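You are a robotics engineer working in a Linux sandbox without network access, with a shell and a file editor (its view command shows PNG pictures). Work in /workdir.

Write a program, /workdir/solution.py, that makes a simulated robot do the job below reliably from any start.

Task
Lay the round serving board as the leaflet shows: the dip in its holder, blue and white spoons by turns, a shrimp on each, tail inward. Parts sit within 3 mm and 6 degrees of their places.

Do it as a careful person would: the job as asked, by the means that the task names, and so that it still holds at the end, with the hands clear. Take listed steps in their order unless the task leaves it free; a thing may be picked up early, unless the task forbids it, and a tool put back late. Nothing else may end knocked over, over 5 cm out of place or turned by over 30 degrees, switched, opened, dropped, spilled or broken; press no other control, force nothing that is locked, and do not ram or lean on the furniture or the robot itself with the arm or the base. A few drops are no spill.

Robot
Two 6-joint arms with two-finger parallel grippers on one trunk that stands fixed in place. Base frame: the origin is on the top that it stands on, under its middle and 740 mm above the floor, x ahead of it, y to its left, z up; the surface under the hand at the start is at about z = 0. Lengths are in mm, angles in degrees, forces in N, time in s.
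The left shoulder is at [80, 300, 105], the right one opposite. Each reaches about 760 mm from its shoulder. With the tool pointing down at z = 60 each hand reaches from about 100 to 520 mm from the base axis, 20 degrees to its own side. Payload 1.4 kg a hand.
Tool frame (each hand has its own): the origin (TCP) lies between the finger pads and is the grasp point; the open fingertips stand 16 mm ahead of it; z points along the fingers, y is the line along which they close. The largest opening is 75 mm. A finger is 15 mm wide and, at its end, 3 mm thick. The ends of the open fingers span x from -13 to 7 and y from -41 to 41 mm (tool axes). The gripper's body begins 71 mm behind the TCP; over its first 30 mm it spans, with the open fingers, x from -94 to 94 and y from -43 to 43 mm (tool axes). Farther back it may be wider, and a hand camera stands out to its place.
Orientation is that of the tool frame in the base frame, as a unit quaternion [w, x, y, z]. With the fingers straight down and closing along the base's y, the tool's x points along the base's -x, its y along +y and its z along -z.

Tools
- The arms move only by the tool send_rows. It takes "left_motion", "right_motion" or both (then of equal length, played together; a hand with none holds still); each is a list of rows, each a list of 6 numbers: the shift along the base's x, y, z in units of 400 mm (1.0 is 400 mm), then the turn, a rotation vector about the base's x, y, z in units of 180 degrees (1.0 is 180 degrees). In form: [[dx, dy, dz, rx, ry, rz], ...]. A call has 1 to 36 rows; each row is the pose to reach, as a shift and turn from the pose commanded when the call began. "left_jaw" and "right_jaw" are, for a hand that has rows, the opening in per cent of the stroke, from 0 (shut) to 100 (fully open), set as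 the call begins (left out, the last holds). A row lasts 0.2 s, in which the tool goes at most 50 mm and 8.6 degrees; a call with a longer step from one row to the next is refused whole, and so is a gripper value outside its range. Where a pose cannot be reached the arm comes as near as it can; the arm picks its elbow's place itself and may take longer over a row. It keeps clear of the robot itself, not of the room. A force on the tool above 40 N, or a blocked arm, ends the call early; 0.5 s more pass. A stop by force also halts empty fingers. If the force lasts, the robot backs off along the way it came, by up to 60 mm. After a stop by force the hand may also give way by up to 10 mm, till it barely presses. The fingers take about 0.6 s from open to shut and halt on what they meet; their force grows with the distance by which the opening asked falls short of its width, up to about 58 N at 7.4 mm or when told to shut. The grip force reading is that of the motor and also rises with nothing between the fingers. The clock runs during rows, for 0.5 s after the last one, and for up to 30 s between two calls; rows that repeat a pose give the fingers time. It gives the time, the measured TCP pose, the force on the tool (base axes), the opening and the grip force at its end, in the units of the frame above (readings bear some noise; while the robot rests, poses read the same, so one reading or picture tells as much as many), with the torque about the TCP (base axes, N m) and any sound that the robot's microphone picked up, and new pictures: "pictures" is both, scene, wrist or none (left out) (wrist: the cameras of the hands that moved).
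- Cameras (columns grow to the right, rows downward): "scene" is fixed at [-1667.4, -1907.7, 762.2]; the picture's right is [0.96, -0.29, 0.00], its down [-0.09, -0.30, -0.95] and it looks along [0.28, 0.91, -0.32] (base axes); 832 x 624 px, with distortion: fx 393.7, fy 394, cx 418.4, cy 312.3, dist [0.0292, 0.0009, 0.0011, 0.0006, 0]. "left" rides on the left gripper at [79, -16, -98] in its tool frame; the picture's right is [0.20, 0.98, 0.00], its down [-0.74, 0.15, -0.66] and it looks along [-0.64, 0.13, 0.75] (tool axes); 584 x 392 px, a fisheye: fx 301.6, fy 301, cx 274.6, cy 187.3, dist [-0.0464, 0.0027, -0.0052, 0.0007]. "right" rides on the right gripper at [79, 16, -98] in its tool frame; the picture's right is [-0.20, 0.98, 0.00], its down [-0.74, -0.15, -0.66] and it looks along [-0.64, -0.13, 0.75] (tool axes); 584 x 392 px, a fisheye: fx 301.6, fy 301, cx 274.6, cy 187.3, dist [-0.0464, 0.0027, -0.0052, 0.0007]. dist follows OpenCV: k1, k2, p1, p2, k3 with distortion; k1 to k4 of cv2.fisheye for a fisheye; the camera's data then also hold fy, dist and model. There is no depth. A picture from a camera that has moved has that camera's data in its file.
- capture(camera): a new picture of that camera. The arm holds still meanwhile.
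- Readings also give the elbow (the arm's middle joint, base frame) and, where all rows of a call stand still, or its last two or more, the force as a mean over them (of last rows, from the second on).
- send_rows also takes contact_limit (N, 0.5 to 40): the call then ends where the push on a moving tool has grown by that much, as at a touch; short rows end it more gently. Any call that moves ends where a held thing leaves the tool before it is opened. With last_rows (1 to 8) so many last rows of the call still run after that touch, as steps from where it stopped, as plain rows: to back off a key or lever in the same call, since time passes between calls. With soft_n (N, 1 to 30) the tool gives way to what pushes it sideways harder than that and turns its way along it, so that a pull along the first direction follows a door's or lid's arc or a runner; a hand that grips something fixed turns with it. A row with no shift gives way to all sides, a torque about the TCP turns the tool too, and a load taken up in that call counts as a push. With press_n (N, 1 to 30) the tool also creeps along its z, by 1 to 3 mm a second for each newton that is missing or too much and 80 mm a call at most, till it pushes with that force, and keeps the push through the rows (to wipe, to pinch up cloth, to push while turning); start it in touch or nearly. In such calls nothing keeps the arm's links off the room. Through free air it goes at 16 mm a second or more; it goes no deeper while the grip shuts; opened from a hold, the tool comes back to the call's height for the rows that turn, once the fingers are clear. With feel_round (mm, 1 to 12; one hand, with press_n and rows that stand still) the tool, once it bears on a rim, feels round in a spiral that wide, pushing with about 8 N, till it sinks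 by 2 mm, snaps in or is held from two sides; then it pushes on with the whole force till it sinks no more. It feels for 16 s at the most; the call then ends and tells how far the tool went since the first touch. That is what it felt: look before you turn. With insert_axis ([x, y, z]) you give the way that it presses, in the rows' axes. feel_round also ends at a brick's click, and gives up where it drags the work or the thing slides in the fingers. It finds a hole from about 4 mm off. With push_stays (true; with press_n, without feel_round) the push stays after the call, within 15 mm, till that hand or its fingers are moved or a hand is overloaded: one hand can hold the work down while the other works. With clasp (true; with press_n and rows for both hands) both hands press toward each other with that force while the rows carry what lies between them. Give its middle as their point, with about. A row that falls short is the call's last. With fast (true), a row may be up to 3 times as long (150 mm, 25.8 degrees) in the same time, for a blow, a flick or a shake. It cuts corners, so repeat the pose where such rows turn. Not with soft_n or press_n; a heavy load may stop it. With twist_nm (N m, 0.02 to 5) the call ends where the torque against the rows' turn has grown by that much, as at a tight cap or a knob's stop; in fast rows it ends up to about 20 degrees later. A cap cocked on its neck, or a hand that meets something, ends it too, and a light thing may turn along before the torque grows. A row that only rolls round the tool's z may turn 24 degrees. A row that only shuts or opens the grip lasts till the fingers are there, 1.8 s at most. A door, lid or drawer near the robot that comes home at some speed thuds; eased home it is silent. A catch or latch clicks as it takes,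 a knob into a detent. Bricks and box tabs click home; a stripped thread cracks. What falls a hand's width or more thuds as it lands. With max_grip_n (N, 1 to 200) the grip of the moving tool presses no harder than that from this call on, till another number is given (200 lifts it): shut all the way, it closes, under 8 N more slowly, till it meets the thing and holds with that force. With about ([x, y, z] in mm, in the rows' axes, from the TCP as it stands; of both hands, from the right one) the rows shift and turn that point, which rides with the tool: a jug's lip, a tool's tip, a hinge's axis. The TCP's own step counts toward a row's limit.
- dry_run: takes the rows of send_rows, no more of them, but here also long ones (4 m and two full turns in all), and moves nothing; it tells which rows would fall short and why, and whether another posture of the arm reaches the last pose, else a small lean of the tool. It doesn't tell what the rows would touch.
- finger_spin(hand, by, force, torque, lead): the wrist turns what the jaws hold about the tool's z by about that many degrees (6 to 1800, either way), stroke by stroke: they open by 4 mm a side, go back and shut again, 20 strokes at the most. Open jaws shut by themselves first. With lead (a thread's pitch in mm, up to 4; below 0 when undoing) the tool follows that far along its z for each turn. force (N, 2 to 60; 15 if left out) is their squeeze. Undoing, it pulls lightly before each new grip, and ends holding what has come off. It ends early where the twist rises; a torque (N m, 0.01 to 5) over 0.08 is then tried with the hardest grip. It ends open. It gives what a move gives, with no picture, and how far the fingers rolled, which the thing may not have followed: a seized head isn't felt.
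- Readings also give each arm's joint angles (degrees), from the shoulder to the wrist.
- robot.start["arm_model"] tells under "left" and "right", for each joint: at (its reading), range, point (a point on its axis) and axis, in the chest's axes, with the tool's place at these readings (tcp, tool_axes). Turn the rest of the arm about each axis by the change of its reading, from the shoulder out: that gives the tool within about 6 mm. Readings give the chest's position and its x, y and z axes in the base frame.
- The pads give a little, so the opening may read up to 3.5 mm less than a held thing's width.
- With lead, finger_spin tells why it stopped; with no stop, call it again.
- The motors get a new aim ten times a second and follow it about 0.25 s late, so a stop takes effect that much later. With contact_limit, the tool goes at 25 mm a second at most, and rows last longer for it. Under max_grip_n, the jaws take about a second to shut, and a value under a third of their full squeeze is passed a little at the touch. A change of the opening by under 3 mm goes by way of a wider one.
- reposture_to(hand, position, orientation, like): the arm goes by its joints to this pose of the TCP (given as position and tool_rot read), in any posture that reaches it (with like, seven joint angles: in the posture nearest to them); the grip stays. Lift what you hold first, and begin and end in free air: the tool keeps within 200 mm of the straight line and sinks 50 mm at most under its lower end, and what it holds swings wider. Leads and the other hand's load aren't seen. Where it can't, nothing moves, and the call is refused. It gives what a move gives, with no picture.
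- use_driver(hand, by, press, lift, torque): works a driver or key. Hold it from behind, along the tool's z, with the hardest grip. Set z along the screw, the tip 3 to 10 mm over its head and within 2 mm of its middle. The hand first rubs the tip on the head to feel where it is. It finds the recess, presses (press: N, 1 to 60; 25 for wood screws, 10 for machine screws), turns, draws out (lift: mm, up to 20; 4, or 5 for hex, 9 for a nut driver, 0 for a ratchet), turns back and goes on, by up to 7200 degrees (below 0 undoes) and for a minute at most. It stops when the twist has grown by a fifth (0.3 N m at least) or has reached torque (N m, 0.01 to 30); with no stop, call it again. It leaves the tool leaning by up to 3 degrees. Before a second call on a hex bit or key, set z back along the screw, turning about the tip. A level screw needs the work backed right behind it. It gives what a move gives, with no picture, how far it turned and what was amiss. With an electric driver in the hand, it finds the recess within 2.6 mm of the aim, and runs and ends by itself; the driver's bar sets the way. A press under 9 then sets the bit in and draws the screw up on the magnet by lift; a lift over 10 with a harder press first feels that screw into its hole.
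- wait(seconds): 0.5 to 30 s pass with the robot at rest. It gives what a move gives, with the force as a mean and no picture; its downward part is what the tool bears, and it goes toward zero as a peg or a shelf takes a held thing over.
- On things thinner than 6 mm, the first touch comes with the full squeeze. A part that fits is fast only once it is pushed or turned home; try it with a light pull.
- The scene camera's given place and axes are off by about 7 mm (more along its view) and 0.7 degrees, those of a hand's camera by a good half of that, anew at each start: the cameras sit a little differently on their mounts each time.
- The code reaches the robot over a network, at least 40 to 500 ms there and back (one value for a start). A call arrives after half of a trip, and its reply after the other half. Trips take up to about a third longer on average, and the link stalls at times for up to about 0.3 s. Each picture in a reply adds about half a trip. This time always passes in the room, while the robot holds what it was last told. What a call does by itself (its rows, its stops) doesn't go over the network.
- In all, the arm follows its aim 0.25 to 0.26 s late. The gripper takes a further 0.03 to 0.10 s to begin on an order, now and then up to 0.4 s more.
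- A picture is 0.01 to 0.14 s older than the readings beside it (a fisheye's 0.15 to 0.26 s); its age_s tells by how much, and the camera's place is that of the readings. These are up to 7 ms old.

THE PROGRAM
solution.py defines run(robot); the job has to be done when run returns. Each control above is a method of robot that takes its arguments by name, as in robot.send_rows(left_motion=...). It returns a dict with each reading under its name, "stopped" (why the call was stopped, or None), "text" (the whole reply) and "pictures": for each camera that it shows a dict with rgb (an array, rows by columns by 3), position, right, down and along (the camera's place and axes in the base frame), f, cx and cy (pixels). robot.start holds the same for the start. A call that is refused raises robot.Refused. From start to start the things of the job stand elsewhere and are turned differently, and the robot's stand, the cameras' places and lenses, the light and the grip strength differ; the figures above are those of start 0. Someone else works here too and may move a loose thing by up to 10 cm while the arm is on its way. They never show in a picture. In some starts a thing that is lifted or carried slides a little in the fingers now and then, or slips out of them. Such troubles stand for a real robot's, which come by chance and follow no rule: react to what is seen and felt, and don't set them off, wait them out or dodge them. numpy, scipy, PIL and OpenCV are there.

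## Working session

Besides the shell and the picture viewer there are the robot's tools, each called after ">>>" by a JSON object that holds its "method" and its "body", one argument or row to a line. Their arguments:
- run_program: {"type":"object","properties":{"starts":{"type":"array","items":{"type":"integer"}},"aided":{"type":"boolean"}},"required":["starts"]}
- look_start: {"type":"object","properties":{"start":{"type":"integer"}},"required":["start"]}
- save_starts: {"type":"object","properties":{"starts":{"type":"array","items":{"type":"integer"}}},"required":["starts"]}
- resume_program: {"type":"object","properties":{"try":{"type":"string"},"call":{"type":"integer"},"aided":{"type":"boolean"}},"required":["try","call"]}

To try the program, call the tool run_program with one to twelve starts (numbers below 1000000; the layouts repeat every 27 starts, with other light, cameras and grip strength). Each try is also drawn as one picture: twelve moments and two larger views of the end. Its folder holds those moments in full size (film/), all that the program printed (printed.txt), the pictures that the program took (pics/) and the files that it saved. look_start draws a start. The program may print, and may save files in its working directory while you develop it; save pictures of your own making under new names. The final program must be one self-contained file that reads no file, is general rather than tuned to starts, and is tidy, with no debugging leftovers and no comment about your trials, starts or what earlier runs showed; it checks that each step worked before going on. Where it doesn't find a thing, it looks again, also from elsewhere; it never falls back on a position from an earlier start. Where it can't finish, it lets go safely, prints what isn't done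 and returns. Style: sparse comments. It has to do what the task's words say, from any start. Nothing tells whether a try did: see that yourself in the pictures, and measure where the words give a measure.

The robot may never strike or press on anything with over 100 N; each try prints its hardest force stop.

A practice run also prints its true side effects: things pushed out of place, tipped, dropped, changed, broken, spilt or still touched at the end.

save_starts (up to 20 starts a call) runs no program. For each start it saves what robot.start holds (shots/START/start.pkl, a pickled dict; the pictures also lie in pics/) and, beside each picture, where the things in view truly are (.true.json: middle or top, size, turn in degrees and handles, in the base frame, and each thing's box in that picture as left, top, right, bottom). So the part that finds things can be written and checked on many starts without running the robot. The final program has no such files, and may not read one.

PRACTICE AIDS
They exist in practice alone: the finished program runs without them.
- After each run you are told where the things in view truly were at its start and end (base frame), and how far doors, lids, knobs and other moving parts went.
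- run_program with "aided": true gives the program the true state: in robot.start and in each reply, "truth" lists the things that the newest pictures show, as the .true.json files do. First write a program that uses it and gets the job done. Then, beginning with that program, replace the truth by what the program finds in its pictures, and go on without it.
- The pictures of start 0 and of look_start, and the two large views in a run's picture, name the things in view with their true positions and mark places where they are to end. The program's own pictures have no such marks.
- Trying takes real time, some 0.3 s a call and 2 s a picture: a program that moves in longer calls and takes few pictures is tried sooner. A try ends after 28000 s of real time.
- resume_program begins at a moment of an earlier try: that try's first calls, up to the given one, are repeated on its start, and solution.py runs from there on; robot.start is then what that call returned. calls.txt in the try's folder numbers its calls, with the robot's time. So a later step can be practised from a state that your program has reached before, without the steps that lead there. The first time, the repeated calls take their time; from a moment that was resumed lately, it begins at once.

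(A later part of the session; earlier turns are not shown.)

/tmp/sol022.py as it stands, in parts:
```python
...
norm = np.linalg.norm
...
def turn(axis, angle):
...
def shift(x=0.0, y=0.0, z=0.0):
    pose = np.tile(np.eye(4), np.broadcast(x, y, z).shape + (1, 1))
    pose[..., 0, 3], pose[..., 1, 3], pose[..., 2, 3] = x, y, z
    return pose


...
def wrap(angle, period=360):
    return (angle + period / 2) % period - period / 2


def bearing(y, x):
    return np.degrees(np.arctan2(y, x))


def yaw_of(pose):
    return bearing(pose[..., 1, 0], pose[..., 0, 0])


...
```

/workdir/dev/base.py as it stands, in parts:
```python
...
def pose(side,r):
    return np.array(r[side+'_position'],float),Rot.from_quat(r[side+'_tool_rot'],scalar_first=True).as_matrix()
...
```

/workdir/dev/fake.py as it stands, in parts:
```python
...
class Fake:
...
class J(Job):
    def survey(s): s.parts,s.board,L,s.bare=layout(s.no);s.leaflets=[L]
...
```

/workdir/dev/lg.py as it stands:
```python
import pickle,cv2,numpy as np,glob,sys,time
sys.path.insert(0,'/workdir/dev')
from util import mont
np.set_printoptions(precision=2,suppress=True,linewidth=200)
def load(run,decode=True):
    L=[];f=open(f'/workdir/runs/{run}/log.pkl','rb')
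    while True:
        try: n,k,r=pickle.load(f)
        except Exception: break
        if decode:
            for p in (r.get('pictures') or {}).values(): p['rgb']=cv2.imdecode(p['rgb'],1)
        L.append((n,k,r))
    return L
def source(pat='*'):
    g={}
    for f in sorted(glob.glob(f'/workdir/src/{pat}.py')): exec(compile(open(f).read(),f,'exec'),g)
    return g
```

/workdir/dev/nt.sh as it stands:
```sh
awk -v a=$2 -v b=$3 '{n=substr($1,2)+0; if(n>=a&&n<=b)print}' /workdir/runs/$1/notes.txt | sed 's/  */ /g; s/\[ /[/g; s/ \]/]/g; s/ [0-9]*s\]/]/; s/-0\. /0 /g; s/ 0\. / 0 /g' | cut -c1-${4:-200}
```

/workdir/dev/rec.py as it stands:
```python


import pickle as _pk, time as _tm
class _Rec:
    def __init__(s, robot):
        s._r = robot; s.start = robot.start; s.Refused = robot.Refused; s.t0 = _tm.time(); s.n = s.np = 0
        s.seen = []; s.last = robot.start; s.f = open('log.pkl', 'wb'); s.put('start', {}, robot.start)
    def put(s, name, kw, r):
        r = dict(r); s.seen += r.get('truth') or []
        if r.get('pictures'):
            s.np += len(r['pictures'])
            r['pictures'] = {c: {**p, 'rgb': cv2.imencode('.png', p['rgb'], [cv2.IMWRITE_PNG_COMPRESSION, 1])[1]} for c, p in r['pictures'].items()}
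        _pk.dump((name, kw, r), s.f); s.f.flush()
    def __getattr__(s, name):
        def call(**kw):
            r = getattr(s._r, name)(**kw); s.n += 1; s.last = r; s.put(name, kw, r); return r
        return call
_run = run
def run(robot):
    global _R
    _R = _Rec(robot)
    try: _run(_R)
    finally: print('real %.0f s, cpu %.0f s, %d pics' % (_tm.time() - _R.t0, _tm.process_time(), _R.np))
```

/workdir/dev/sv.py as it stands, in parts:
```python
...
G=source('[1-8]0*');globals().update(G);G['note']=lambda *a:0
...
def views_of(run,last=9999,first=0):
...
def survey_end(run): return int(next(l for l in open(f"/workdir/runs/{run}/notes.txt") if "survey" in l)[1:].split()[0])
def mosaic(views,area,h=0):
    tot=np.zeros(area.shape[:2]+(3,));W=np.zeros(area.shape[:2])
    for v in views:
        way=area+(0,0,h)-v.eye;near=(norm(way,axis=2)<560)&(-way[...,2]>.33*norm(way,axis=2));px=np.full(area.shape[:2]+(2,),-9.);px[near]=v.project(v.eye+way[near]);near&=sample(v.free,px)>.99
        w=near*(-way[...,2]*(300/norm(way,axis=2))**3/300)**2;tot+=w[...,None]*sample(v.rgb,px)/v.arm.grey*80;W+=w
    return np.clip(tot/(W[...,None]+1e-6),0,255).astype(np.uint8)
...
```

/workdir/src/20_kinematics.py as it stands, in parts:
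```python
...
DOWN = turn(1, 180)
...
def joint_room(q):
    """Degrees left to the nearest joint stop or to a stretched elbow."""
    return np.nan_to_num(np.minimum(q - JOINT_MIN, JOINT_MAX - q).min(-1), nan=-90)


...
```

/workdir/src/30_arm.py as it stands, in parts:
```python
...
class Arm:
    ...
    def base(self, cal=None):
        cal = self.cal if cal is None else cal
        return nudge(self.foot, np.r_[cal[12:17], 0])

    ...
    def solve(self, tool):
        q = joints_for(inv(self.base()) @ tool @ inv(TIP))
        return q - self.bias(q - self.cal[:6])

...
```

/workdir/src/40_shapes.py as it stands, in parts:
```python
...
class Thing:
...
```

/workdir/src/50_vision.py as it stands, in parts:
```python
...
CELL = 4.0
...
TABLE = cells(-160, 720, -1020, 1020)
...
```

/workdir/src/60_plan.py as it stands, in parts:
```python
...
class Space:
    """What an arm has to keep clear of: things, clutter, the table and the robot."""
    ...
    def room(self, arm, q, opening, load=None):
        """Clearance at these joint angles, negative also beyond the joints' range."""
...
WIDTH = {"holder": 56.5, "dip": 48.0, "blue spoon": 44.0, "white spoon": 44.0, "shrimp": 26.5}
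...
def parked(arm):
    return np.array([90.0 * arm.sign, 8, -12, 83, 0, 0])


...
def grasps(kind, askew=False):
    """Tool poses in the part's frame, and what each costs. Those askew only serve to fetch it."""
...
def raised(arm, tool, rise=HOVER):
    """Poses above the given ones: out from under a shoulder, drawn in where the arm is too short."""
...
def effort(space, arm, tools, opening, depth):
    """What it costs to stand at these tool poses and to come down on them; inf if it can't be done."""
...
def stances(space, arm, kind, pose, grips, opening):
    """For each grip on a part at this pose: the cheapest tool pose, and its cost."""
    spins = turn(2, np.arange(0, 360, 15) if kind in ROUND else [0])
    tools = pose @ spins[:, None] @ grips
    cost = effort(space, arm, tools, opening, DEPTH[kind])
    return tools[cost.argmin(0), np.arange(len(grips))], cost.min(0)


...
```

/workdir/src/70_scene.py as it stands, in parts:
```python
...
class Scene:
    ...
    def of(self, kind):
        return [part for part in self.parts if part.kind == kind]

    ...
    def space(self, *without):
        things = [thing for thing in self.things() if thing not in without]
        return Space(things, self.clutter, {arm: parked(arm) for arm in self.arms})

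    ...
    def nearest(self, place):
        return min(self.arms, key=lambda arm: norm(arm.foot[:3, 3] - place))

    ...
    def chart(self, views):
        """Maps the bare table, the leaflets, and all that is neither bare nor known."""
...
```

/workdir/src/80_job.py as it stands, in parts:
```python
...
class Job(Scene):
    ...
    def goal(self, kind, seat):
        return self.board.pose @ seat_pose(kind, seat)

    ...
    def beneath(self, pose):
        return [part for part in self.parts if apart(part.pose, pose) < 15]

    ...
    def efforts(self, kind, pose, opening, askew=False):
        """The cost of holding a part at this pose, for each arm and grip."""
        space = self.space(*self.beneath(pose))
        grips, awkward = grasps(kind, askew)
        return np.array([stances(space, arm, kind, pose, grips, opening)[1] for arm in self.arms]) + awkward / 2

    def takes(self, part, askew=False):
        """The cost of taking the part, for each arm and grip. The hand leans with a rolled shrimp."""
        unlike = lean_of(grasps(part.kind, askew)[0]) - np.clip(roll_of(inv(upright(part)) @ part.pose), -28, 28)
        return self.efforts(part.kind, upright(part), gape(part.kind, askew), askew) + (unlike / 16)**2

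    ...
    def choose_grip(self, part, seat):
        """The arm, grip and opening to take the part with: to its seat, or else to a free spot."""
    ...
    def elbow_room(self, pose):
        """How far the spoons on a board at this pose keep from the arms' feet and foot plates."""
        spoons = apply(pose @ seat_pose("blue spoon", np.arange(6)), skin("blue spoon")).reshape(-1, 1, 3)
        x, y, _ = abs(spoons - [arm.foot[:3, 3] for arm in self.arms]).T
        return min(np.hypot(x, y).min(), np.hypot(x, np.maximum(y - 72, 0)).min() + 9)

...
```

View /workdir/runs/031_start113/film.png

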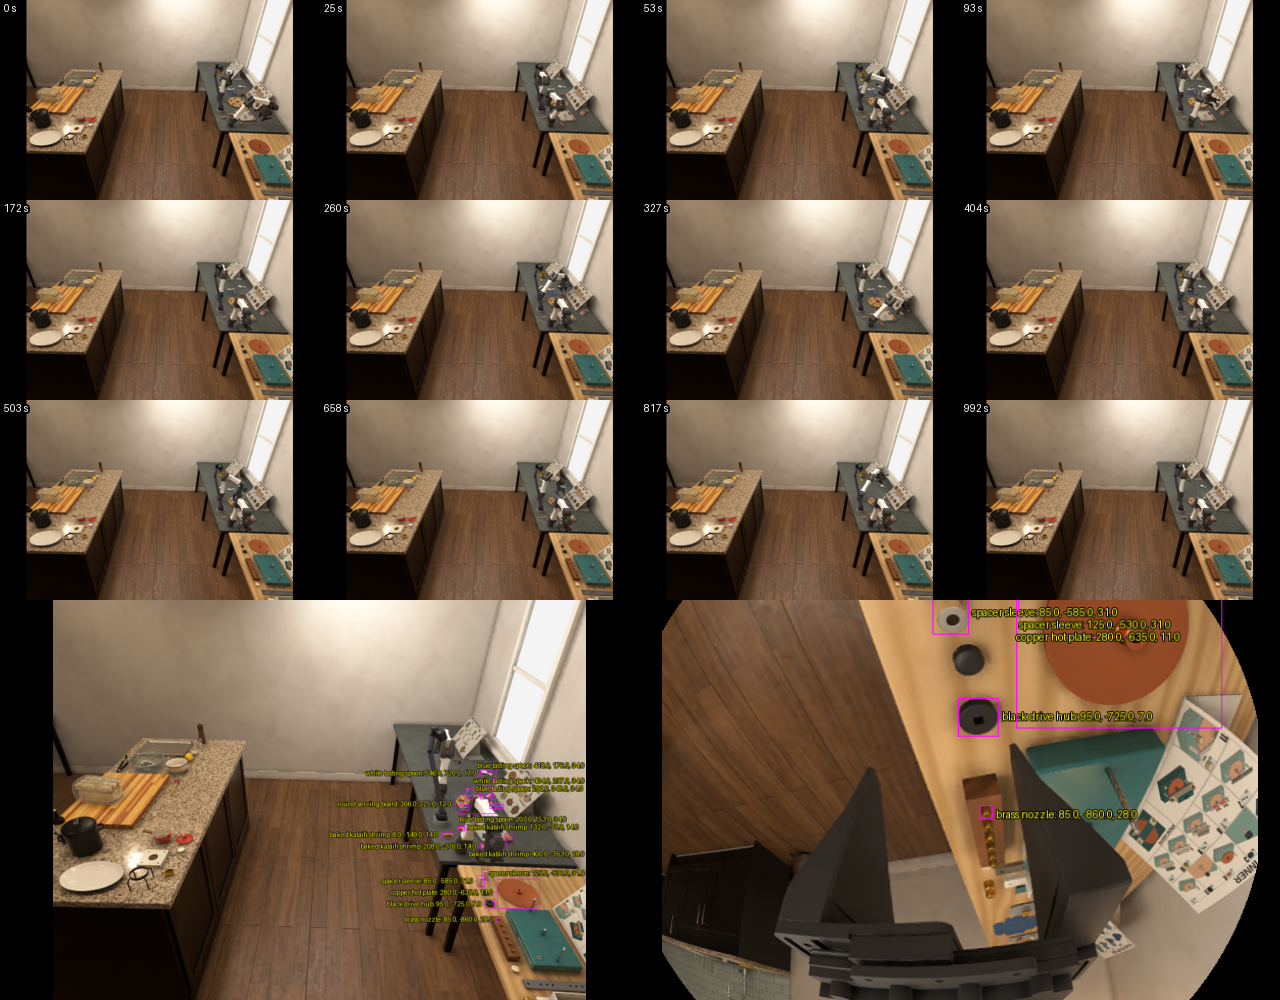

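```bash
cd /workdir/dev && cat > t1.py <<'E'
from fake import *
no=5
r=Fake(pickle.load(open(f'/workdir/shots/{no}/start.pkl','rb')));j=r.job=J(r);j.no=no
for a in j.arms: a.q=a.aim=r.q[a.side]=parked(a)
G['note']=print
j.survey()
C=pickle.load(open('/workdir/runs/031_start113/cal.pkl','rb'))
print(type(C),len(C),[type(c) for c in C] if not isinstance(C,dict) else C.keys())
p=max(j.of('white spoon'),key=lambda p:p.pose[0,3]);print(p.pose[:3,3],yaw_of(p.pose))
p.pose=shift(484.8,731)@turn(2,-37)
for cal in (None,np.array([0.5,0,-0.1,4.1,0.4,0.7,0.1,-0.1,-0.1,0,-0.1,0.1,5.2,1.2,-5.2,-0.1,-0.2,-0.6,-0.5,0.6,-0.5,0])):
    if cal is not None: j.arms[0].cal=cal
    c=j.takes(p,True)[0];g=grasps(p.kind,True)[0]
    for i in np.argsort(c)[:8]:
        if c[i]<np.inf: print(c[i].round(1),Rotation.from_matrix((g[i]@DOWN)[:3,:3]).as_euler('ZXY',degrees=True),j.arms[0].solve(p.pose@g[i]))
    print()
E
python3 t1.py; cat sv.py | head -40; cat 99*.py 2>/dev/null | head -5; cat build.sh
```

```text
<class 'list'> 2 [<class 'tuple'>, <class 'tuple'>]
[499.63 723.35   0.  ] -37.0
10.1 [ 28.   9. -40.] [ 50.43  61.61 -50.68  49.43 -29.24  55.28]
10.9 [ 42.   9. -40.] [ 48.63  54.33 -35.88  35.51 -20.65  40.6 ]
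11.1 [ 55.   0. -40.] [ 49.02  56.64 -40.68  38.18 -19.09  25.26]
13.2 [ 55.   9. -32.] [ 45.36  61.28 -51.63  47.74  -6.91  28.31]
13.3 [ 55.   9. -40.] [ 46.68  51.4  -29.79  28.78 -11.49  28.26]
13.4 [125.  -9. -40.] [ 41.31  55.25 -37.58  36.99  23.08 -42.27]
13.7 [138.  -9. -40.] [ 39.7   62.86 -52.99  51.03  30.89 -56.17]

9.2 [ 28.   9. -40.] [ 50.52  59.63 -47.73  44.34 -30.16  54.76]
10.8 [ 42.   9. -40.] [ 48.71  52.77 -33.83  30.85 -21.57  40.01]
11.0 [ 55.   0. -40.] [ 49.11  54.97 -38.4   33.39 -20.01  24.67]
11.2 [ 42.   0. -40.] [ 50.61  62.31 -53.2   46.26 -27.94  37.95]
11.9 [ 42.   9. -32.] [ 46.89  61.77 -53.85  47.77 -15.32  40.36]
12.1 [ 55.   9. -32.] [ 45.42  59.08 -48.3   42.4   -7.78  27.73]
12.3 [138.  -9. -40.] [ 39.69  60.35 -49.08  45.3   30.11 -56.72]
13.3 [ 55.   9. -40.] [ 46.76  49.9  -27.91  24.2  -12.39  27.64]

"""scene of a logged run, with its saved calibration"""
from lg import *
G=source('[1-8]0*');globals().update(G);G['note']=lambda *a:0
class R: pass
def views_of(run,last=9999,first=0):
    L=load(run,False)[:last+1];r=R();r.start=L[0][2];r.Refused=Exception;S=Job(r);V={}
    for a,(c,m,g) in zip(S.arms,pickle.load(open(f'/workdir/runs/{run}/cal.pkl','rb'))): a.cal,a.mount,a.grey=c,m,g
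    for i,(n,k,rep) in enumerate(L[1:],1):
        for a in S.arms:
            if a.side+'_motion' in k:
                P=links(a.aim)[3];rows=joints_for(np.array([nudge(P,np.array(x)*np.repeat([400,180],3)) for x in k[a.side+'_motion']]))
                a.read(rep,() if rep['stopped'] else rows);a.aim=a.q.copy() if rep['stopped'] else rows[-1]
        for a in S.arms:
            p=(rep.get('pictures') or {}).get(a.side)
            if p is not None and i>=first:
                v=View(a,{**p,'rgb':cv2.imdecode(p['rgb'],1)});v.mask(S.blocking(a));v.truth=rep.get('truth');v.i=i;V[i if i not in V else -i]=v
    return S,V,L
def survey_end(run): return int(next(l for l in open(f"/workdir/runs/{run}/notes.txt") if "survey" in l)[1:].split()[0])
def mosaic(views,area,h=0):
    tot=np.zeros(area.shape[:2]+(3,));W=np.zeros(area.shape[:2])
    for v in views:
        way=area+(0,0,h)-v.eye;near=(norm(way,axis=2)<560)&(-way[...,2]>.33*norm(way,axis=2));px=np.full(area.shape[:2]+(2,),-9.);px[near]=v.project(v.eye+way[near]);near&=sample(v.free,px)>.99
        w=near*(-way[...,2]*(300/norm(way,axis=2))**3/300)**2;tot+=w[...,None]*sample(v.rgb,px)/v.arm.grey*80;W+=w
    return np.clip(tot/(W[...,None]+1e-6),0,255).astype(np.uint8)
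def overlay(v,things,reach=4,gain=1.2,zoom=1,centre=None):
    im=np.clip(v.rgb*gain,0,255).astype(np.uint8);c=np.array([292,196.]) if centre is None else v.project(centre);M=np.array([[zoom,0,292-zoom*c[0]],[0,zoom,196-zoom*c[1]]]);im=cv2.warpAffine(im,M,(584,392),flags=cv2.INTER_CUBIC)
    for t in things:
        for p in outline(v,t)[1]: cv2.circle(im,np.round((p*zoom+M[:,2])*8).astype(int),8,(255,0,0),-1,cv2.LINE_AA,3)
    for s in v.sights(things,reach):
        if s.count:
            for p in s.edges: cv2.circle(im,np.round((p*zoom+M[:,2])*8).astype(int),8,(0,255,0),-1,cv2.LINE_AA,3)
    return im
KIND={'board':'board','blue tasting':'blue spoon','white tasting':'white spoon','shrimp':'shrimp','holder':'holder','dip cup':'dip'}
def kind_of(t): return next((v for k,v in KIND.items() if k in t['name']),None)
def true_thing(t):
    k=kind_of(t);z=t['foot_top_z'][0]+REST_HEIGHT.get(k,0)
    return Thing(k,shift(*t['centre'][:2],z)@turn(2,t['yaw'])@shift({'shrimp':14.5,'blue spoon':-25.5,'white spoon':-25.5}.get(k,0)))
def gauge_of(run,L):
    """true frame -> my frame, from the survey's notes"""
    import re
cd /workdir && cat src/[1-8]0*.py dev/notes.py dev/rec.py > solution.py && python -m py_compile solution.py && rm -rf __pycache__
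```

```bash
cd /workdir/dev && cat > t2.py <<'E'
from sv import *
import re
def scene(run):
    n=survey_end(run);S,V,L=views_of(run,n);views=list(V.values())
    for l in open(f'/workdir/runs/{run}/notes.txt'):
        m=re.match(r'\[\d+ \d+s\]    ([a-z ]+) \[(.*?)\] (\S+)',l)
        if m:
            t=Thing(m[1],shift(*map(float,m[2].split()))@turn(2,float(m[3])))
            if m[1]=='board': S.board=t
            else: S.parts.append(t)
    S.chart(views);return S,views
if __name__=='__main__':
    S,views=scene('031_start113')
    m=mosaic(views,TABLE).copy()
    for p in S.clutter:
        i,j=np.round((p-TABLE[0,0])/CELL).astype(int)[:2];m[i,j]=(255,0,0)
    cv2.imwrite('../view/m.png',cv2.resize(m[::-1,::-1,::-1],None,fx=2,fy=2,interpolation=0))
    p=max(S.of('white spoon'),key=lambda p:p.pose[0,3])
    print(S.takes(p,True).min(1));S.parts=[p];print(S.takes(p,True).min(1))
    print(S.choose_grip(p,2))
    S.clutter=np.zeros((1,3));print(S.takes(p,True).min(1))
E
python3 t2.py
```

```text
[9.24  inf]
[9.24  inf]
(<Arm object at 0x7fa9045fba10>, array([[-0.72, -0.46,  0.51, -4.51],
       [-0.27,  0.87,  0.41, -2.99],
       [-0.63,  0.16, -0.76, 21.27],
       [ 0.  ,  0.  ,  0.  ,  1.  ]]), 70)
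[9.24  inf]
```

View /workdir/view/m.png

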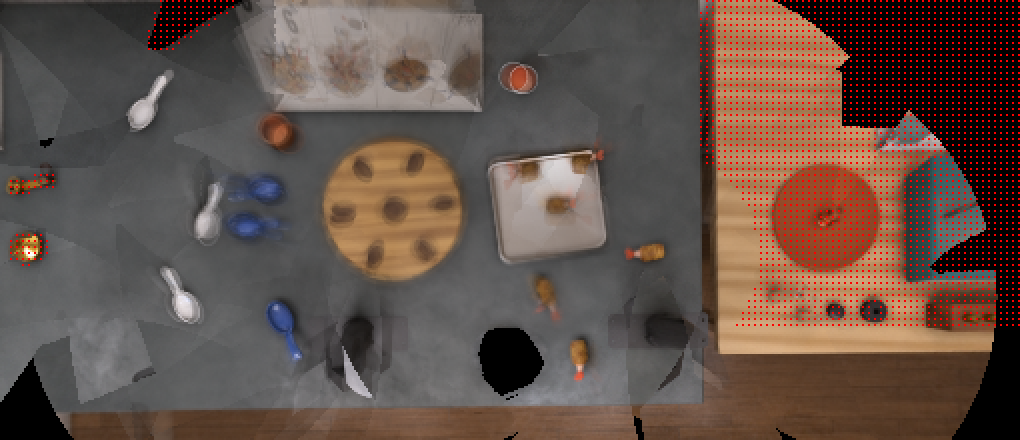

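```bash
cd /workdir/dev && cat > t3.py <<'E'
from t2 import *
S,views=scene('031_start113')
p=max(S.of('white spoon'),key=lambda p:p.pose[0,3])
def seat(q,s): q.seat=s;q.pose=S.goal(q.kind,s);S.board.riders.append(q)
def show(w):
    c=S.efforts('white spoon',S.goal('white spoon',2),52);print(w,c[0].round(1),c[1].round(1))
show('none');seat(S.of('holder')[0],0);seat(S.of('dip')[0],0);show('dip')
for q,s in zip(S.of('blue spoon'),(1,3,5)): seat(q,s)
show('blue')
for q,s in zip([q for q in S.of('white spoon') if q is not p],(0,4)): seat(q,s)
show('white');print(S.elbow_room(S.board.pose),S.choose_grip(p,2))
E
python3 t3.py; sh nt.sh 031_start113 64 256 150 | grep "plan\|TROUB\|deliver\|fetch"
```

```text
none [inf inf inf inf inf inf inf inf inf inf inf inf inf inf inf inf inf inf inf  2. inf inf] [inf inf inf inf inf inf inf inf inf inf inf inf inf inf inf inf inf inf inf inf inf inf]
dip [inf inf inf inf inf inf inf inf inf inf inf inf inf inf inf inf inf inf inf inf inf inf] [inf inf inf inf inf inf inf inf inf inf inf inf inf inf inf inf inf inf inf inf inf inf]
blue [inf inf inf inf inf inf inf inf inf inf inf inf inf inf inf inf inf inf inf inf inf inf] [inf inf inf inf inf inf inf inf inf inf inf inf inf inf inf inf inf inf inf inf inf inf]
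white [inf inf inf inf inf inf inf inf inf inf inf inf inf inf inf inf inf inf inf inf inf inf] [inf inf inf inf inf inf inf inf inf inf inf inf inf inf inf inf inf inf inf inf inf inf]
65.99487482406455 None
[64] plan holder [442.3 453.8 -0.1] seat 0 4.84
[64] fetch left [0 0 8.] [30.7 32.3 -3.1 57.1 -8.3 -89.5]
[74] deliver 0 [295.9 229.4 17.] [-2.3 -2.3 37.7 52. -8. -84.4]
[94] plan dip [553.4 -24.3 0.] seat 0 8.12
[94] fetch right [0 0 -40.] [26.4 43.1 -19.8 28.3 9.9 -13.8]
[107] deliver 0 [295.2 229.1 28.] [65. 43.7 -28. 33.6 0 -0.4]
[142] plan blue spoon [261.3 524.2 0.] seat 1 4.64
[142] fetch left [180. 0 -0.] [52. 16.9 17.6 51.4 -0.1 -30.6]
[152] deliver 1 [283.1 326.5 17.] [-4.3 -7.3 40.1 53.4 -0.5 77.7]
[154] TROUBLE Trouble('stopped in row 27 (left hand): the held thing left the tool; the commanded pose is now the measured one')
[155] TROUBLE Astray('the blue spoon is not in the fingers')
[167] plan blue spoon [320.3 380.9 7.9] seat 1 4.55
[167] fetch left [0 0 -0.] [36.9 20. 20. 62.6 -17.1 -67.6]
[178] deliver 1 [283.6 326.7 17.] [16.5 -7.3 40.2 53.4 0.2 -80.8]
[192] plan blue spoon [82.1 448.7 -0.1] seat 3 5.3
[192] fetch left [180. 0 8.] [67. -10.2 48.5 54.2 4.8 36.8]
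[202] deliver 3 [217.2 170.5 17.] [-25. -6.1 40.8 55. -7.2 -62.3]
[225] plan blue spoon [335.1 482.5 0.1] seat 5 5.3
[225] fetch left [0 0 -0.] [38.9 20.8 12.4 52.8 -0.2 -49.7]
[235] deliver 5 [385.6 191.1 17.] [-20. 26.7 0.2 59.9 -0.3 3.4]
[256] plan white spoon [268.7 614.7 0.] seat 0 5.59
[256] fetch left [0 0 -0.] [51. 29.8 -0.9 57.1 -0.1 56.6]
```

```bash
cd /workdir/dev && cat > t4.py <<'E'
from fake import *
import glob
cals=[pickle.load(open(f,'rb')) for f in sorted(glob.glob('/workdir/runs/0[23]*/cal.pkl'))]
print(len(cals));Z=np.array([[c[0][:6] for c in C] for C in cals]).reshape(-1,6);print(Z.min(0),Z.max(0),Z.std(0))
rng=np.random.default_rng(0)
G['note']=lambda *a:0
for no in range(27):
    r=Fake(pickle.load(open(f'/workdir/shots/{no}/start.pkl','rb')));j=r.job=J(r);j.no=no
    j.survey()
    own=[pickle.load(open(f,'rb')) for f in sorted(glob.glob('/workdir/runs/0[23]*/cal.pkl')) if int(f.split('start')[1].split('/')[0])%27==no]
    fs=[f for f in sorted(glob.glob('/workdir/runs/0[23]*/cal.pkl')) if int(f.split('start')[1].split('/')[0])%27==no]
    import re
    l=[l for l in open(fs[-1].replace('cal.pkl','notes.txt')) if ']    board' in l][0];m=re.match(r'\[\d+ \d+s\]    ([a-z ]+) \[(.*?)\] (\S+)',l)
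    j.board.pose=shift(*map(float,m[2].split()))@turn(2,float(m[3]))
    er=j.elbow_room(j.board.pose)
    d=0
    while j.elbow_room(j.board.pose)<61 and d<36: j.board.pose=shift(1)@j.board.pose;d+=1
    j.parts=[]
    for k,n in (('holder',1),('dip',1),('blue spoon',6),('shrimp',6)):
        for s in range(n):
            t=Thing(k,j.goal(k,s));t.seat=s;j.parts.append(t)
    full=list(j.parts);out=[]
    for k in ('blue spoon','shrimp'):
      j.parts=[p for p in full if k=='shrimp' or p.kind!='shrimp']
      for s in range(6):
        pose=j.goal(k,s);sp=j.space(*j.beneath(pose));N=[]
        for it in range(16):
            for a,c in zip(j.arms,own[-1]):
                a.cal=c[0].copy();a.cal[3:6]=Z[rng.integers(len(Z))][3:6]
            N.append(sum(np.isfinite(stances(sp,a,k,pose,grasps(k)[0],WIDTH[k]+8)[1]).sum() for a in j.arms))
            if it==3 and min(N)>6: break
        if min(N)<3: out.append('%s%d:%s'%(k[0],s,''.join(str(min(n,9)) for n in sorted(N))))
    print(no,round(er),d,*out,flush=True)
E
timeout 560 python3 t4.py
```

```text
67
[-0.73 -0.18 -0.7  -4.06 -4.2  -4.79] [1.   1.84 0.48 5.22 3.33 5.21] [0.3  0.3  0.23 2.12 1.37 2.06]
0 73 0
1 91 0
2 95 0
3 88 0 b2:2222222222222222
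4 61 1 b2:2222222222222222
5 66 0 b2:0000000000000000 s2:0000011111111112
6 109 0
7 47 14 b2:1222222222222222
8 115 0
9 94 0
10 147 0
11 49 13
12 97 0
13 104 0
14 104 0
15 84 0
16 108 0
17 178 0
18 25 36 b3:1222222222222222
19 50 12 b3:2222222222222222
20 75 0 b2:0011111111111111
21 114 0
22 93 0
23 83 0 b2:2222222222222222
24 87 0 b2:0011111111111111 s2:1112333334444444
25 30 31 b2:1222222222222222
26 117 0
```

```bash
cd /workdir/dev && cat > t5.py <<'E'
from fake import *
import glob,re
G['note']=lambda *a:0
def setup(no):
    r=Fake(pickle.load(open(f'/workdir/shots/{no}/start.pkl','rb')));j=r.job=J(r);j.no=no
    j.survey()
    fs=[f for f in sorted(glob.glob('/workdir/runs/0[23]*/cal.pkl')) if int(f.split('start')[1].split('/')[0])%27==no]
    for a,c in zip(j.arms,pickle.load(open(fs[-1],'rb'))): a.cal=c[0];a.q=a.aim=r.q[a.side]=parked(a)
    l=[l for l in open(fs[-1].replace('cal.pkl','notes.txt')) if ']    board' in l][0];m=re.match(r'\[\d+ \d+s\]    ([a-z ]+) \[(.*?)\] (\S+)',l)
    j.board.pose=shift(*map(float,m[2].split()))@turn(2,float(m[3]))
    return j
def fill(j,k):
    j.parts=[]
    for kk,n in (('holder',1),('dip',1),('blue spoon',6),('shrimp',6*(k=='shrimp'))):
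        for s in range(n):
            t=Thing(kk,j.goal(kk,s));t.seat=s;j.parts.append(t)
if __name__=='__main__':
  for no,s in ((5,2),(20,2),(24,2),(3,2)):
    j=setup(no);k='blue spoon';fill(j,k);pose=j.goal(k,s);a=j.nearest(pose[:3,3]);sp=j.space(*j.beneath(pose));w=pose[:3,3]-a.base()[:3,3]
    print(no,'dist',norm(w[:2]).round(),'rel yaw',wrap(yaw_of(pose)-bearing(w[1],w[0])).round())
    e=Space([],np.array([[0,0,-999.]]),sp.postures)
    for flip in (0,180):
      for pitch in range(-40,41,4):
        T=pose@shift(z=18)@turn(2,flip)@turn(1,pitch)@DOWN@shift(2,0,-4);q=a.solve(T)
        if joint_room(q)>-3:
            qa=a.solve(raised(a,T));print(' ',flip,pitch,q.round(),'jr',joint_room(q).round(),'room',sp.room(a,q[None],52).round(),'body',e.room(a,q[None],52).round(),'way',sp.room(a,np.linspace(q,qa,6)[1:],52).round(),effort(sp,a,T[None],52,6))
E
python3 t5.py
```

```text
5 dist 144.0 rel yaw 170.0
  0 36 [  49.  -75.   77.   73.  -34. -112.] jr 6.0 room [-75.] body [-75.] way [ -98. -104.  -42.  -45.  -48.] [inf]
  0 40 [ 66. -69.  78.  76. -40. -91.] jr 7.0 room [-87.] body [-87.] way [-99. -39. -42. -45. -47.] [inf]
  180 -40 [ -3. -67.  70.  45. -13.  15.] jr 15.0 room [-97.] body [-97.] way [-92. -83. -96. -87. -69.] [inf]
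  180 -36 [ -6. -61.  68.  45. -11.  14.] jr 17.0 room [-95.] body [-95.] way [-84. -94. -89. -73. -58.] [inf]
  180 -32 [ -8. -56.  66.  45.  -8.  13.] jr 19.0 room [-88.] body [-88.] way [-91. -92. -76. -64. -49.] [inf]
  180 -28 [-10. -50.  63.  46.  -7.  11.] jr 22.0 room [-89.] body [-89.] way [-95. -80. -68. -54. -38.] [inf]
  180 -24 [-11. -45.  61.  46.  -5.  11.] jr 24.0 room [-98.] body [-98.] way [-85. -71. -58. -43. -27.] [inf]
  180 -20 [-13. -40.  59.  47.  -4.  10.] jr 26.0 room [-90.] body [-90.] way [-73. -62. -47. -31. -20.] [inf]
  180 -16 [-14. -35.  57.  49.  -3.   9.] jr 28.0 room [-76.] body [-76.] way [-65. -51. -35. -24. -12.] [inf]
  180 -12 [-14. -30.  54.  50.  -2.   8.] jr 31.0 room [-67.] body [-67.] way [-55. -39. -28. -16.  -4.] [inf]
  180 -8 [-15. -25.  52.  52.  -2.   8.] jr 33.0 room [-57.] body [-57.] way [-43. -30. -19.  -7.   1.] [inf]
  180 -4 [-16. -21.  49.  54.  -1.   7.] jr 34.0 room [-46.] body [-46.] way [-33. -23. -11.  -2.   7.] [inf]
  180 0 [-16. -16.  47.  55.  -0.   7.] jr 33.0 room [-35.] body [-35.] way [-25. -14.  -5.   4.  12.] [inf]
  180 4 [-17. -12.  45.  57.   0.   6.] jr 31.0 room [-27.] body [-27.] way [-17.  -7.   1.   9.  15.] [inf]
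  180 8 [-17.  -8.  42.  59.   1.   6.] jr 29.0 room [-19.] body [-19.] way [-8. -1.  8. 13. 20.] [inf]
  180 12 [-17.  -3.  40.  62.   1.   5.] jr 26.0 room [-10.] body [-10.] way [-3.  5. 11. 17. 21.] [inf]
  180 16 [-18.   1.  38.  64.   1.   5.] jr 24.0 room [-4.] body [-4.] way [ 3.  9. 15. 19. 23.] [inf]
  180 20 [-18.   5.  36.  66.   2.   5.] jr 22.0 room [2.] body [2.] way [ 8. 13. 18. 21. 24.] [2.19]
  180 24 [-18.   9.  33.  68.   2.   4.] jr 20.0 room [-1.] body [9.] way [ 5. 11. 20. 23. 24.] [inf]
  180 28 [-18.  13.  31.  70.   2.   4.] jr 18.0 room [-6.] body [12.] way [ 4.  8. 16. 23. 25.] [inf]
  180 32 [-18.  17.  29.  73.   2.   4.] jr 15.0 room [-6.] body [16.] way [ -4.   1.  -3.  -6. -12.] [inf]
  180 36 [-19.  20.  27.  75.   3.   3.] jr 13.0 room [-8.] body [19.] way [ -9.   0.   0.  -6. -39.] [inf]
  180 40 [-19.  24.  25.  77.   3.   3.] jr 11.0 room [-9.] body [20.] way [ -9.  -7.   1.  -5. -40.] [inf]
20 dist 158.0 rel yaw 157.0
  0 28 [  33.  -56.   72.   61.  -24. -117.] jr 1.0 room [-39.] body [-39.] way [-55. -55. -56. -57. -55.] [inf]
  0 32 [  40.  -56.   74.   61.  -29. -109.] jr 9.0 room [-63.] body [-63.] way [-62. -57. -59. -58. -57.] [inf]
  0 36 [  47.  -54.   76.   61.  -34. -102.] jr 9.0 room [-65.] body [-65.] way [-67. -64. -59. -61. -56.] [inf]
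  0 40 [ 54. -51.  78.  61. -38. -93.] jr 7.0 room [-67.] body [-67.] way [-59. -52. -41. -33. -29.] [inf]
  180 -40 [ 10. -56.  69.  45. -25.  35.] jr 16.0 room [-64.] body [-64.] way [-52. -49. -50. -46. -37.] [inf]
  180 -36 [  5. -52.  67.  45. -21.  33.] jr 18.0 room [-57.] body [-57.] way [-48. -51. -48. -39. -27.] [inf]
  180 -32 [  2. -48.  64.  46. -17.  30.] jr 21.0 room [-52.] body [-52.] way [-51. -49. -42. -30. -17.] [inf]
  180 -28 [ -2. -43.  62.  46. -13.  28.] jr 23.0 room [-52.] body [-52.] way [-51. -44. -33. -20.  -8.] [inf]
  180 -24 [ -4. -39.  60.  47. -11.  27.] jr 25.0 room [-53.] body [-53.] way [-47. -37. -23. -12.  -0.] [inf]
  180 -20 [ -7. -35.  58.  49.  -8.  25.] jr 27.0 room [-50.] body [-50.] way [-40. -27. -16.  -5.   8.] [inf]
  180 -16 [ -9. -30.  55.  50.  -6.  23.] jr 30.0 room [-44.] body [-44.] way [-31. -20.  -9.   4.  13.] [inf]
  180 -12 [-11. -26.  53.  52.  -4.  22.] jr 32.0 room [-35.] body [-35.] way [-24. -13.  -0.   9.  19.] [inf]
  180 -8 [-12. -22.  51.  53.  -2.  21.] jr 34.0 room [-27.] body [-27.] way [-17.  -4.   5.  15.  24.] [inf]
  180 -4 [-14. -18.  48.  55.  -1.  20.] jr 33.0 room [-20.] body [-20.] way [-8.  1. 11. 20. 28.] [inf]
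  180 0 [-15. -13.  46.  57.   1.  19.] jr 31.0 room [-12.] body [-12.] way [-2.  7. 16. 24. 31.] [inf]
  180 4 [-16.  -9.  43.  59.   2.  17.] jr 29.0 room [-5.] body [-5.] way [ 4. 13. 20. 28. 33.] [inf]
  180 8 [-17.  -5.  41.  62.   3.  16.] jr 26.0 room [1.] body [1.] way [11. 17. 25. 30. 36.] [inf]
  180 12 [-17.  -1.  39.  64.   4.  16.] jr 24.0 room [4.] body [8.] way [15. 22. 27. 33. 36.] [1.43]
  180 16 [-18.   3.  36.  66.   5.  15.] jr 22.0 room [4.] body [13.] way [11. 21. 28. 34. 37.] [1.55]
  180 20 [-19.   7.  34.  68.   6.  14.] jr 20.0 room [4.] body [18.] way [ 7. 15. 24. 33. 37.] [1.75]
  180 24 [-19.  11.  32.  71.   6.  13.] jr 17.0 room [-1.] body [22.] way [ 4. 10. 20. 29. 36.] [inf]
  180 28 [-20.  14.  30.  73.   7.  12.] jr 15.0 room [-6.] body [25.] way [ 1.  2.  5. -0. -4.] [inf]
  180 32 [-20.  18.  27.  75.   7.  11.] jr 13.0 room [-6.] body [25.] way [ -4.  -2.   5.   2. -40.] [inf]
  180 36 [-21.  22.  25.  78.   8.  10.] jr 10.0 room [-8.] body [25.] way [-10.  -2.  -1. -39. -41.] [inf]
  180 40 [-21.  26.  23.  80.   9.  10.] jr 8.0 room [-9.] body [20.] way [-10.  -8. -39. -40. -41.] [inf]
24 dist 149.0 rel yaw 156.0
  0 20 [  31.  -53.   68.   63.  -15. -119.] jr -1.0 room [-41.] body [-41.] way [-40. -40. -65. -60. -47.] [inf]
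  0 24 [  38.  -55.   70.   63.  -19. -113.] jr 5.0 room [-62.] body [-62.] way [-60. -63. -65. -66. -56.] [inf]
  0 28 [  45.  -56.   72.   64.  -24. -105.] jr 13.0 room [-68.] body [-68.] way [-59. -57. -54. -52. -47.] [inf]
  0 32 [ 53. -55.  74.  64. -29. -97.] jr 11.0 room [-72.] body [-72.] way [-65. -55. -56. -51. -49.] [inf]
  0 36 [ 61. -52.  75.  64. -34. -88.] jr 10.0 room [-73.] body [-73.] way [-70. -62. -54. -54. -47.] [inf]
  0 40 [ 68. -48.  77.  64. -37. -79.] jr 8.0 room [-72.] body [-72.] way [-72. -67. -59. -53. -50.] [inf]
  180 -40 [ 19. -58.  68.  48. -26.  43.] jr 17.0 room [-47.] body [-47.] way [-41. -49. -53. -50. -43.] [inf]
  180 -36 [ 14. -54.  66.  48. -21.  40.] jr 19.0 room [-42.] body [-42.] way [-47. -52. -50. -44. -33.] [inf]
  180 -32 [ 10. -50.  65.  48. -17.  37.] jr 20.0 room [-46.] body [-46.] way [-51. -51. -45. -35. -26.] [inf]
  180 -28 [  6. -46.  63.  48. -13.  34.] jr 22.0 room [-51.] body [-51.] way [-52. -47. -38. -29. -20.] [inf]
  180 -24 [  3. -41.  60.  49. -10.  32.] jr 25.0 room [-53.] body [-53.] way [-49. -41. -32. -23. -12.] [inf]
  180 -20 [  0. -37.  58.  50.  -8.  30.] jr 27.0 room [-52.] body [-52.] way [-44. -34. -26. -16.  -7.] [inf]
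  180 -16 [ -2. -33.  56.  51.  -5.  29.] jr 29.0 room [-47.] body [-47.] way [-37. -29. -19. -10.  -2.] [inf]
  180 -12 [ -4. -28.  54.  52.  -3.  27.] jr 31.0 room [-39.] body [-39.] way [-32. -23. -13.  -5.   4.] [inf]
  180 -8 [ -6. -24.  52.  54.  -1.  26.] jr 33.0 room [-34.] body [-34.] way [-25. -15.  -8.   1.   7.] [inf]
  180 -4 [ -7. -20.  49.  56.   0.  24.] jr 32.0 room [-28.] body [-28.] way [-18. -11.  -2.   5.  11.] [inf]
  180 0 [ -8. -16.  47.  57.   1.  23.] jr 31.0 room [-20.] body [-20.] way [-12.  -5.   3.   8.  15.] [inf]
  180 4 [-10. -11.  45.  59.   3.  22.] jr 29.0 room [-13.] body [-13.] way [-7.  1.  6. 13. 17.] [inf]
  180 8 [-11.  -7.  43.  61.   4.  21.] jr 27.0 room [-8.] body [-8.] way [ 0.  5. 11. 15. 19.] [inf]
  180 12 [-11.  -3.  40.  63.   5.  20.] jr 25.0 room [-1.] body [-1.] way [ 4.  9. 14. 17. 21.] [inf]
  180 16 [-12.   1.  38.  65.   6.  19.] jr 23.0 room [4.] body [4.] way [ 9. 13. 16. 20. 22.] [1.51]
  180 20 [-13.   5.  36.  68.   6.  18.] jr 20.0 room [4.] body [9.] way [ 7. 15. 19. 20. 23.] [1.64]
  180 24 [-13.   9.  34.  70.   7.  17.] jr 18.0 room [-1.] body [14.] way [ 5. 10. 20. 22. 23.] [inf]
  180 28 [-14.  13.  32.  72.   8.  16.] jr 16.0 room [-6.] body [17.] way [  1.   2.  -2.  -7. -10.] [inf]
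  180 32 [-14.  17.  30.  74.   8.  16.] jr 14.0 room [-6.] body [20.] way [ -4.  -2.  -0.  -5. -39.] [inf]
  180 36 [-15.  20.  28.  76.   9.  15.] jr 12.0 room [-8.] body [23.] way [-10.  -3.  -2.  -4. -40.] [inf]
  180 40 [-15.  24.  26.  79.   9.  14.] jr 9.0 room [-9.] body [20.] way [-10.  -8.  -5. -40. -41.] [inf]
3 dist 154.0 rel yaw 149.0
  0 16 [  26.  -45.   66.   64.  -13. -119.] jr -1.0 room [-40.] body [-40.] way [-40. -40. -39. -46. -36.] [inf]
  0 20 [  32.  -47.   67.   63.  -17. -113.] jr 5.0 room [-52.] body [-52.] way [-46. -48. -55. -54. -46.] [inf]
  0 24 [  38.  -48.   69.   63.  -22. -107.] jr 11.0 room [-58.] body [-58.] way [-46. -37. -37. -35. -28.] [inf]
  0 28 [  45.  -47.   71.   63.  -26. -100.] jr 14.0 room [-63.] body [-63.] way [-52. -41. -34. -35. -32.] [inf]
  0 32 [ 51. -46.  72.  62. -31. -94.] jr 13.0 room [-65.] body [-65.] way [-57. -46. -37. -33. -33.] [inf]
  0 36 [ 57. -43.  74.  62. -35. -87.] jr 11.0 room [-66.] body [-66.] way [-60. -51. -40. -33. -31.] [inf]
  0 40 [ 62. -38.  75.  61. -38. -79.] jr 10.0 room [-63.] body [-63.] way [-60. -54. -45. -34. -29.] [inf]
  180 -40 [ 21. -51.  67.  51. -31.  50.] jr 18.0 room [-42.] body [-42.] way [-33. -24. -26. -24. -18.] [inf]
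  180 -36 [ 16. -49.  65.  50. -26.  46.] jr 20.0 room [-36.] body [-36.] way [-27. -26. -25. -20. -12.] [inf]
  180 -32 [ 11. -46.  64.  50. -22.  43.] jr 21.0 room [-30.] body [-30.] way [-27. -26. -21. -14.  -3.] [inf]
  180 -28 [  7. -42.  62.  51. -18.  40.] jr 23.0 room [-27.] body [-27.] way [-27. -23. -16.  -6.   5.] [inf]
  180 -24 [  3. -39.  60.  51. -14.  37.] jr 25.0 room [-29.] body [-29.] way [-26. -19.  -9.   1.  10.] [inf]
  180 -20 [  0. -35.  58.  52. -11.  35.] jr 27.0 room [-29.] body [-29.] way [-22. -13.  -3.   6.  16.] [inf]
  180 -16 [ -2. -31.  56.  53.  -8.  33.] jr 29.0 room [-26.] body [-26.] way [-17.  -7.   2.  12.  20.] [inf]
  180 -12 [ -5. -27.  53.  55.  -6.  31.] jr 32.0 room [-21.] body [-21.] way [-11.  -2.   8.  16.  25.] [inf]
  180 -8 [ -7. -23.  51.  56.  -3.  29.] jr 32.0 room [-14.] body [-14.] way [-6.  3. 12. 20. 28.] [inf]
  180 -4 [ -9. -19.  49.  58.  -1.  28.] jr 30.0 room [-10.] body [-10.] way [-1.  8. 16. 24. 30.] [inf]
  180 0 [-10. -15.  47.  60.   0.  26.] jr 28.0 room [-5.] body [-5.] way [ 4. 12. 20. 26. 34.] [inf]
  180 4 [-12. -10.  45.  61.   2.  25.] jr 27.0 room [1.] body [1.] way [ 8. 17. 23. 30. 34.] [inf]
  180 8 [-13.  -6.  42.  63.   3.  23.] jr 25.0 room [4.] body [5.] way [13. 19. 26. 31. 36.] [1.41]
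  180 12 [-14.  -2.  40.  65.   5.  22.] jr 23.0 room [4.] body [11.] way [15. 23. 28. 32. 37.] [1.52]
  180 16 [-15.   2.  38.  68.   6.  21.] jr 20.0 room [4.] body [15.] way [11. 21. 29. 34. 36.] [1.68]
  180 20 [-16.   5.  36.  70.   7.  20.] jr 18.0 room [4.] body [18.] way [ 7. 15. 25. 34. 37.] [2.01]
  180 24 [-16.   9.  34.  72.   8.  18.] jr 16.0 room [-1.] body [22.] way [ 1.  7.  4. -2. -6.] [inf]
  180 28 [-17.  13.  32.  74.   9.  17.] jr 14.0 room [-6.] body [25.] way [  0.   1.   5.  -1. -40.] [inf]
  180 32 [-18.  17.  30.  76.   9.  16.] jr 12.0 room [-6.] body [25.] way [ -4.  -4.   3. -39. -41.] [inf]
  180 36 [-18.  21.  28.  79.  10.  15.] jr 9.0 room [-8.] body [25.] way [-11.  -4.  -3. -40. -41.] [inf]
  180 40 [-19.  24.  26.  81.  11.  14.] jr 7.0 room [-9.] body [20.] way [-10.  -8. -40. -41. -42.] [inf]
```

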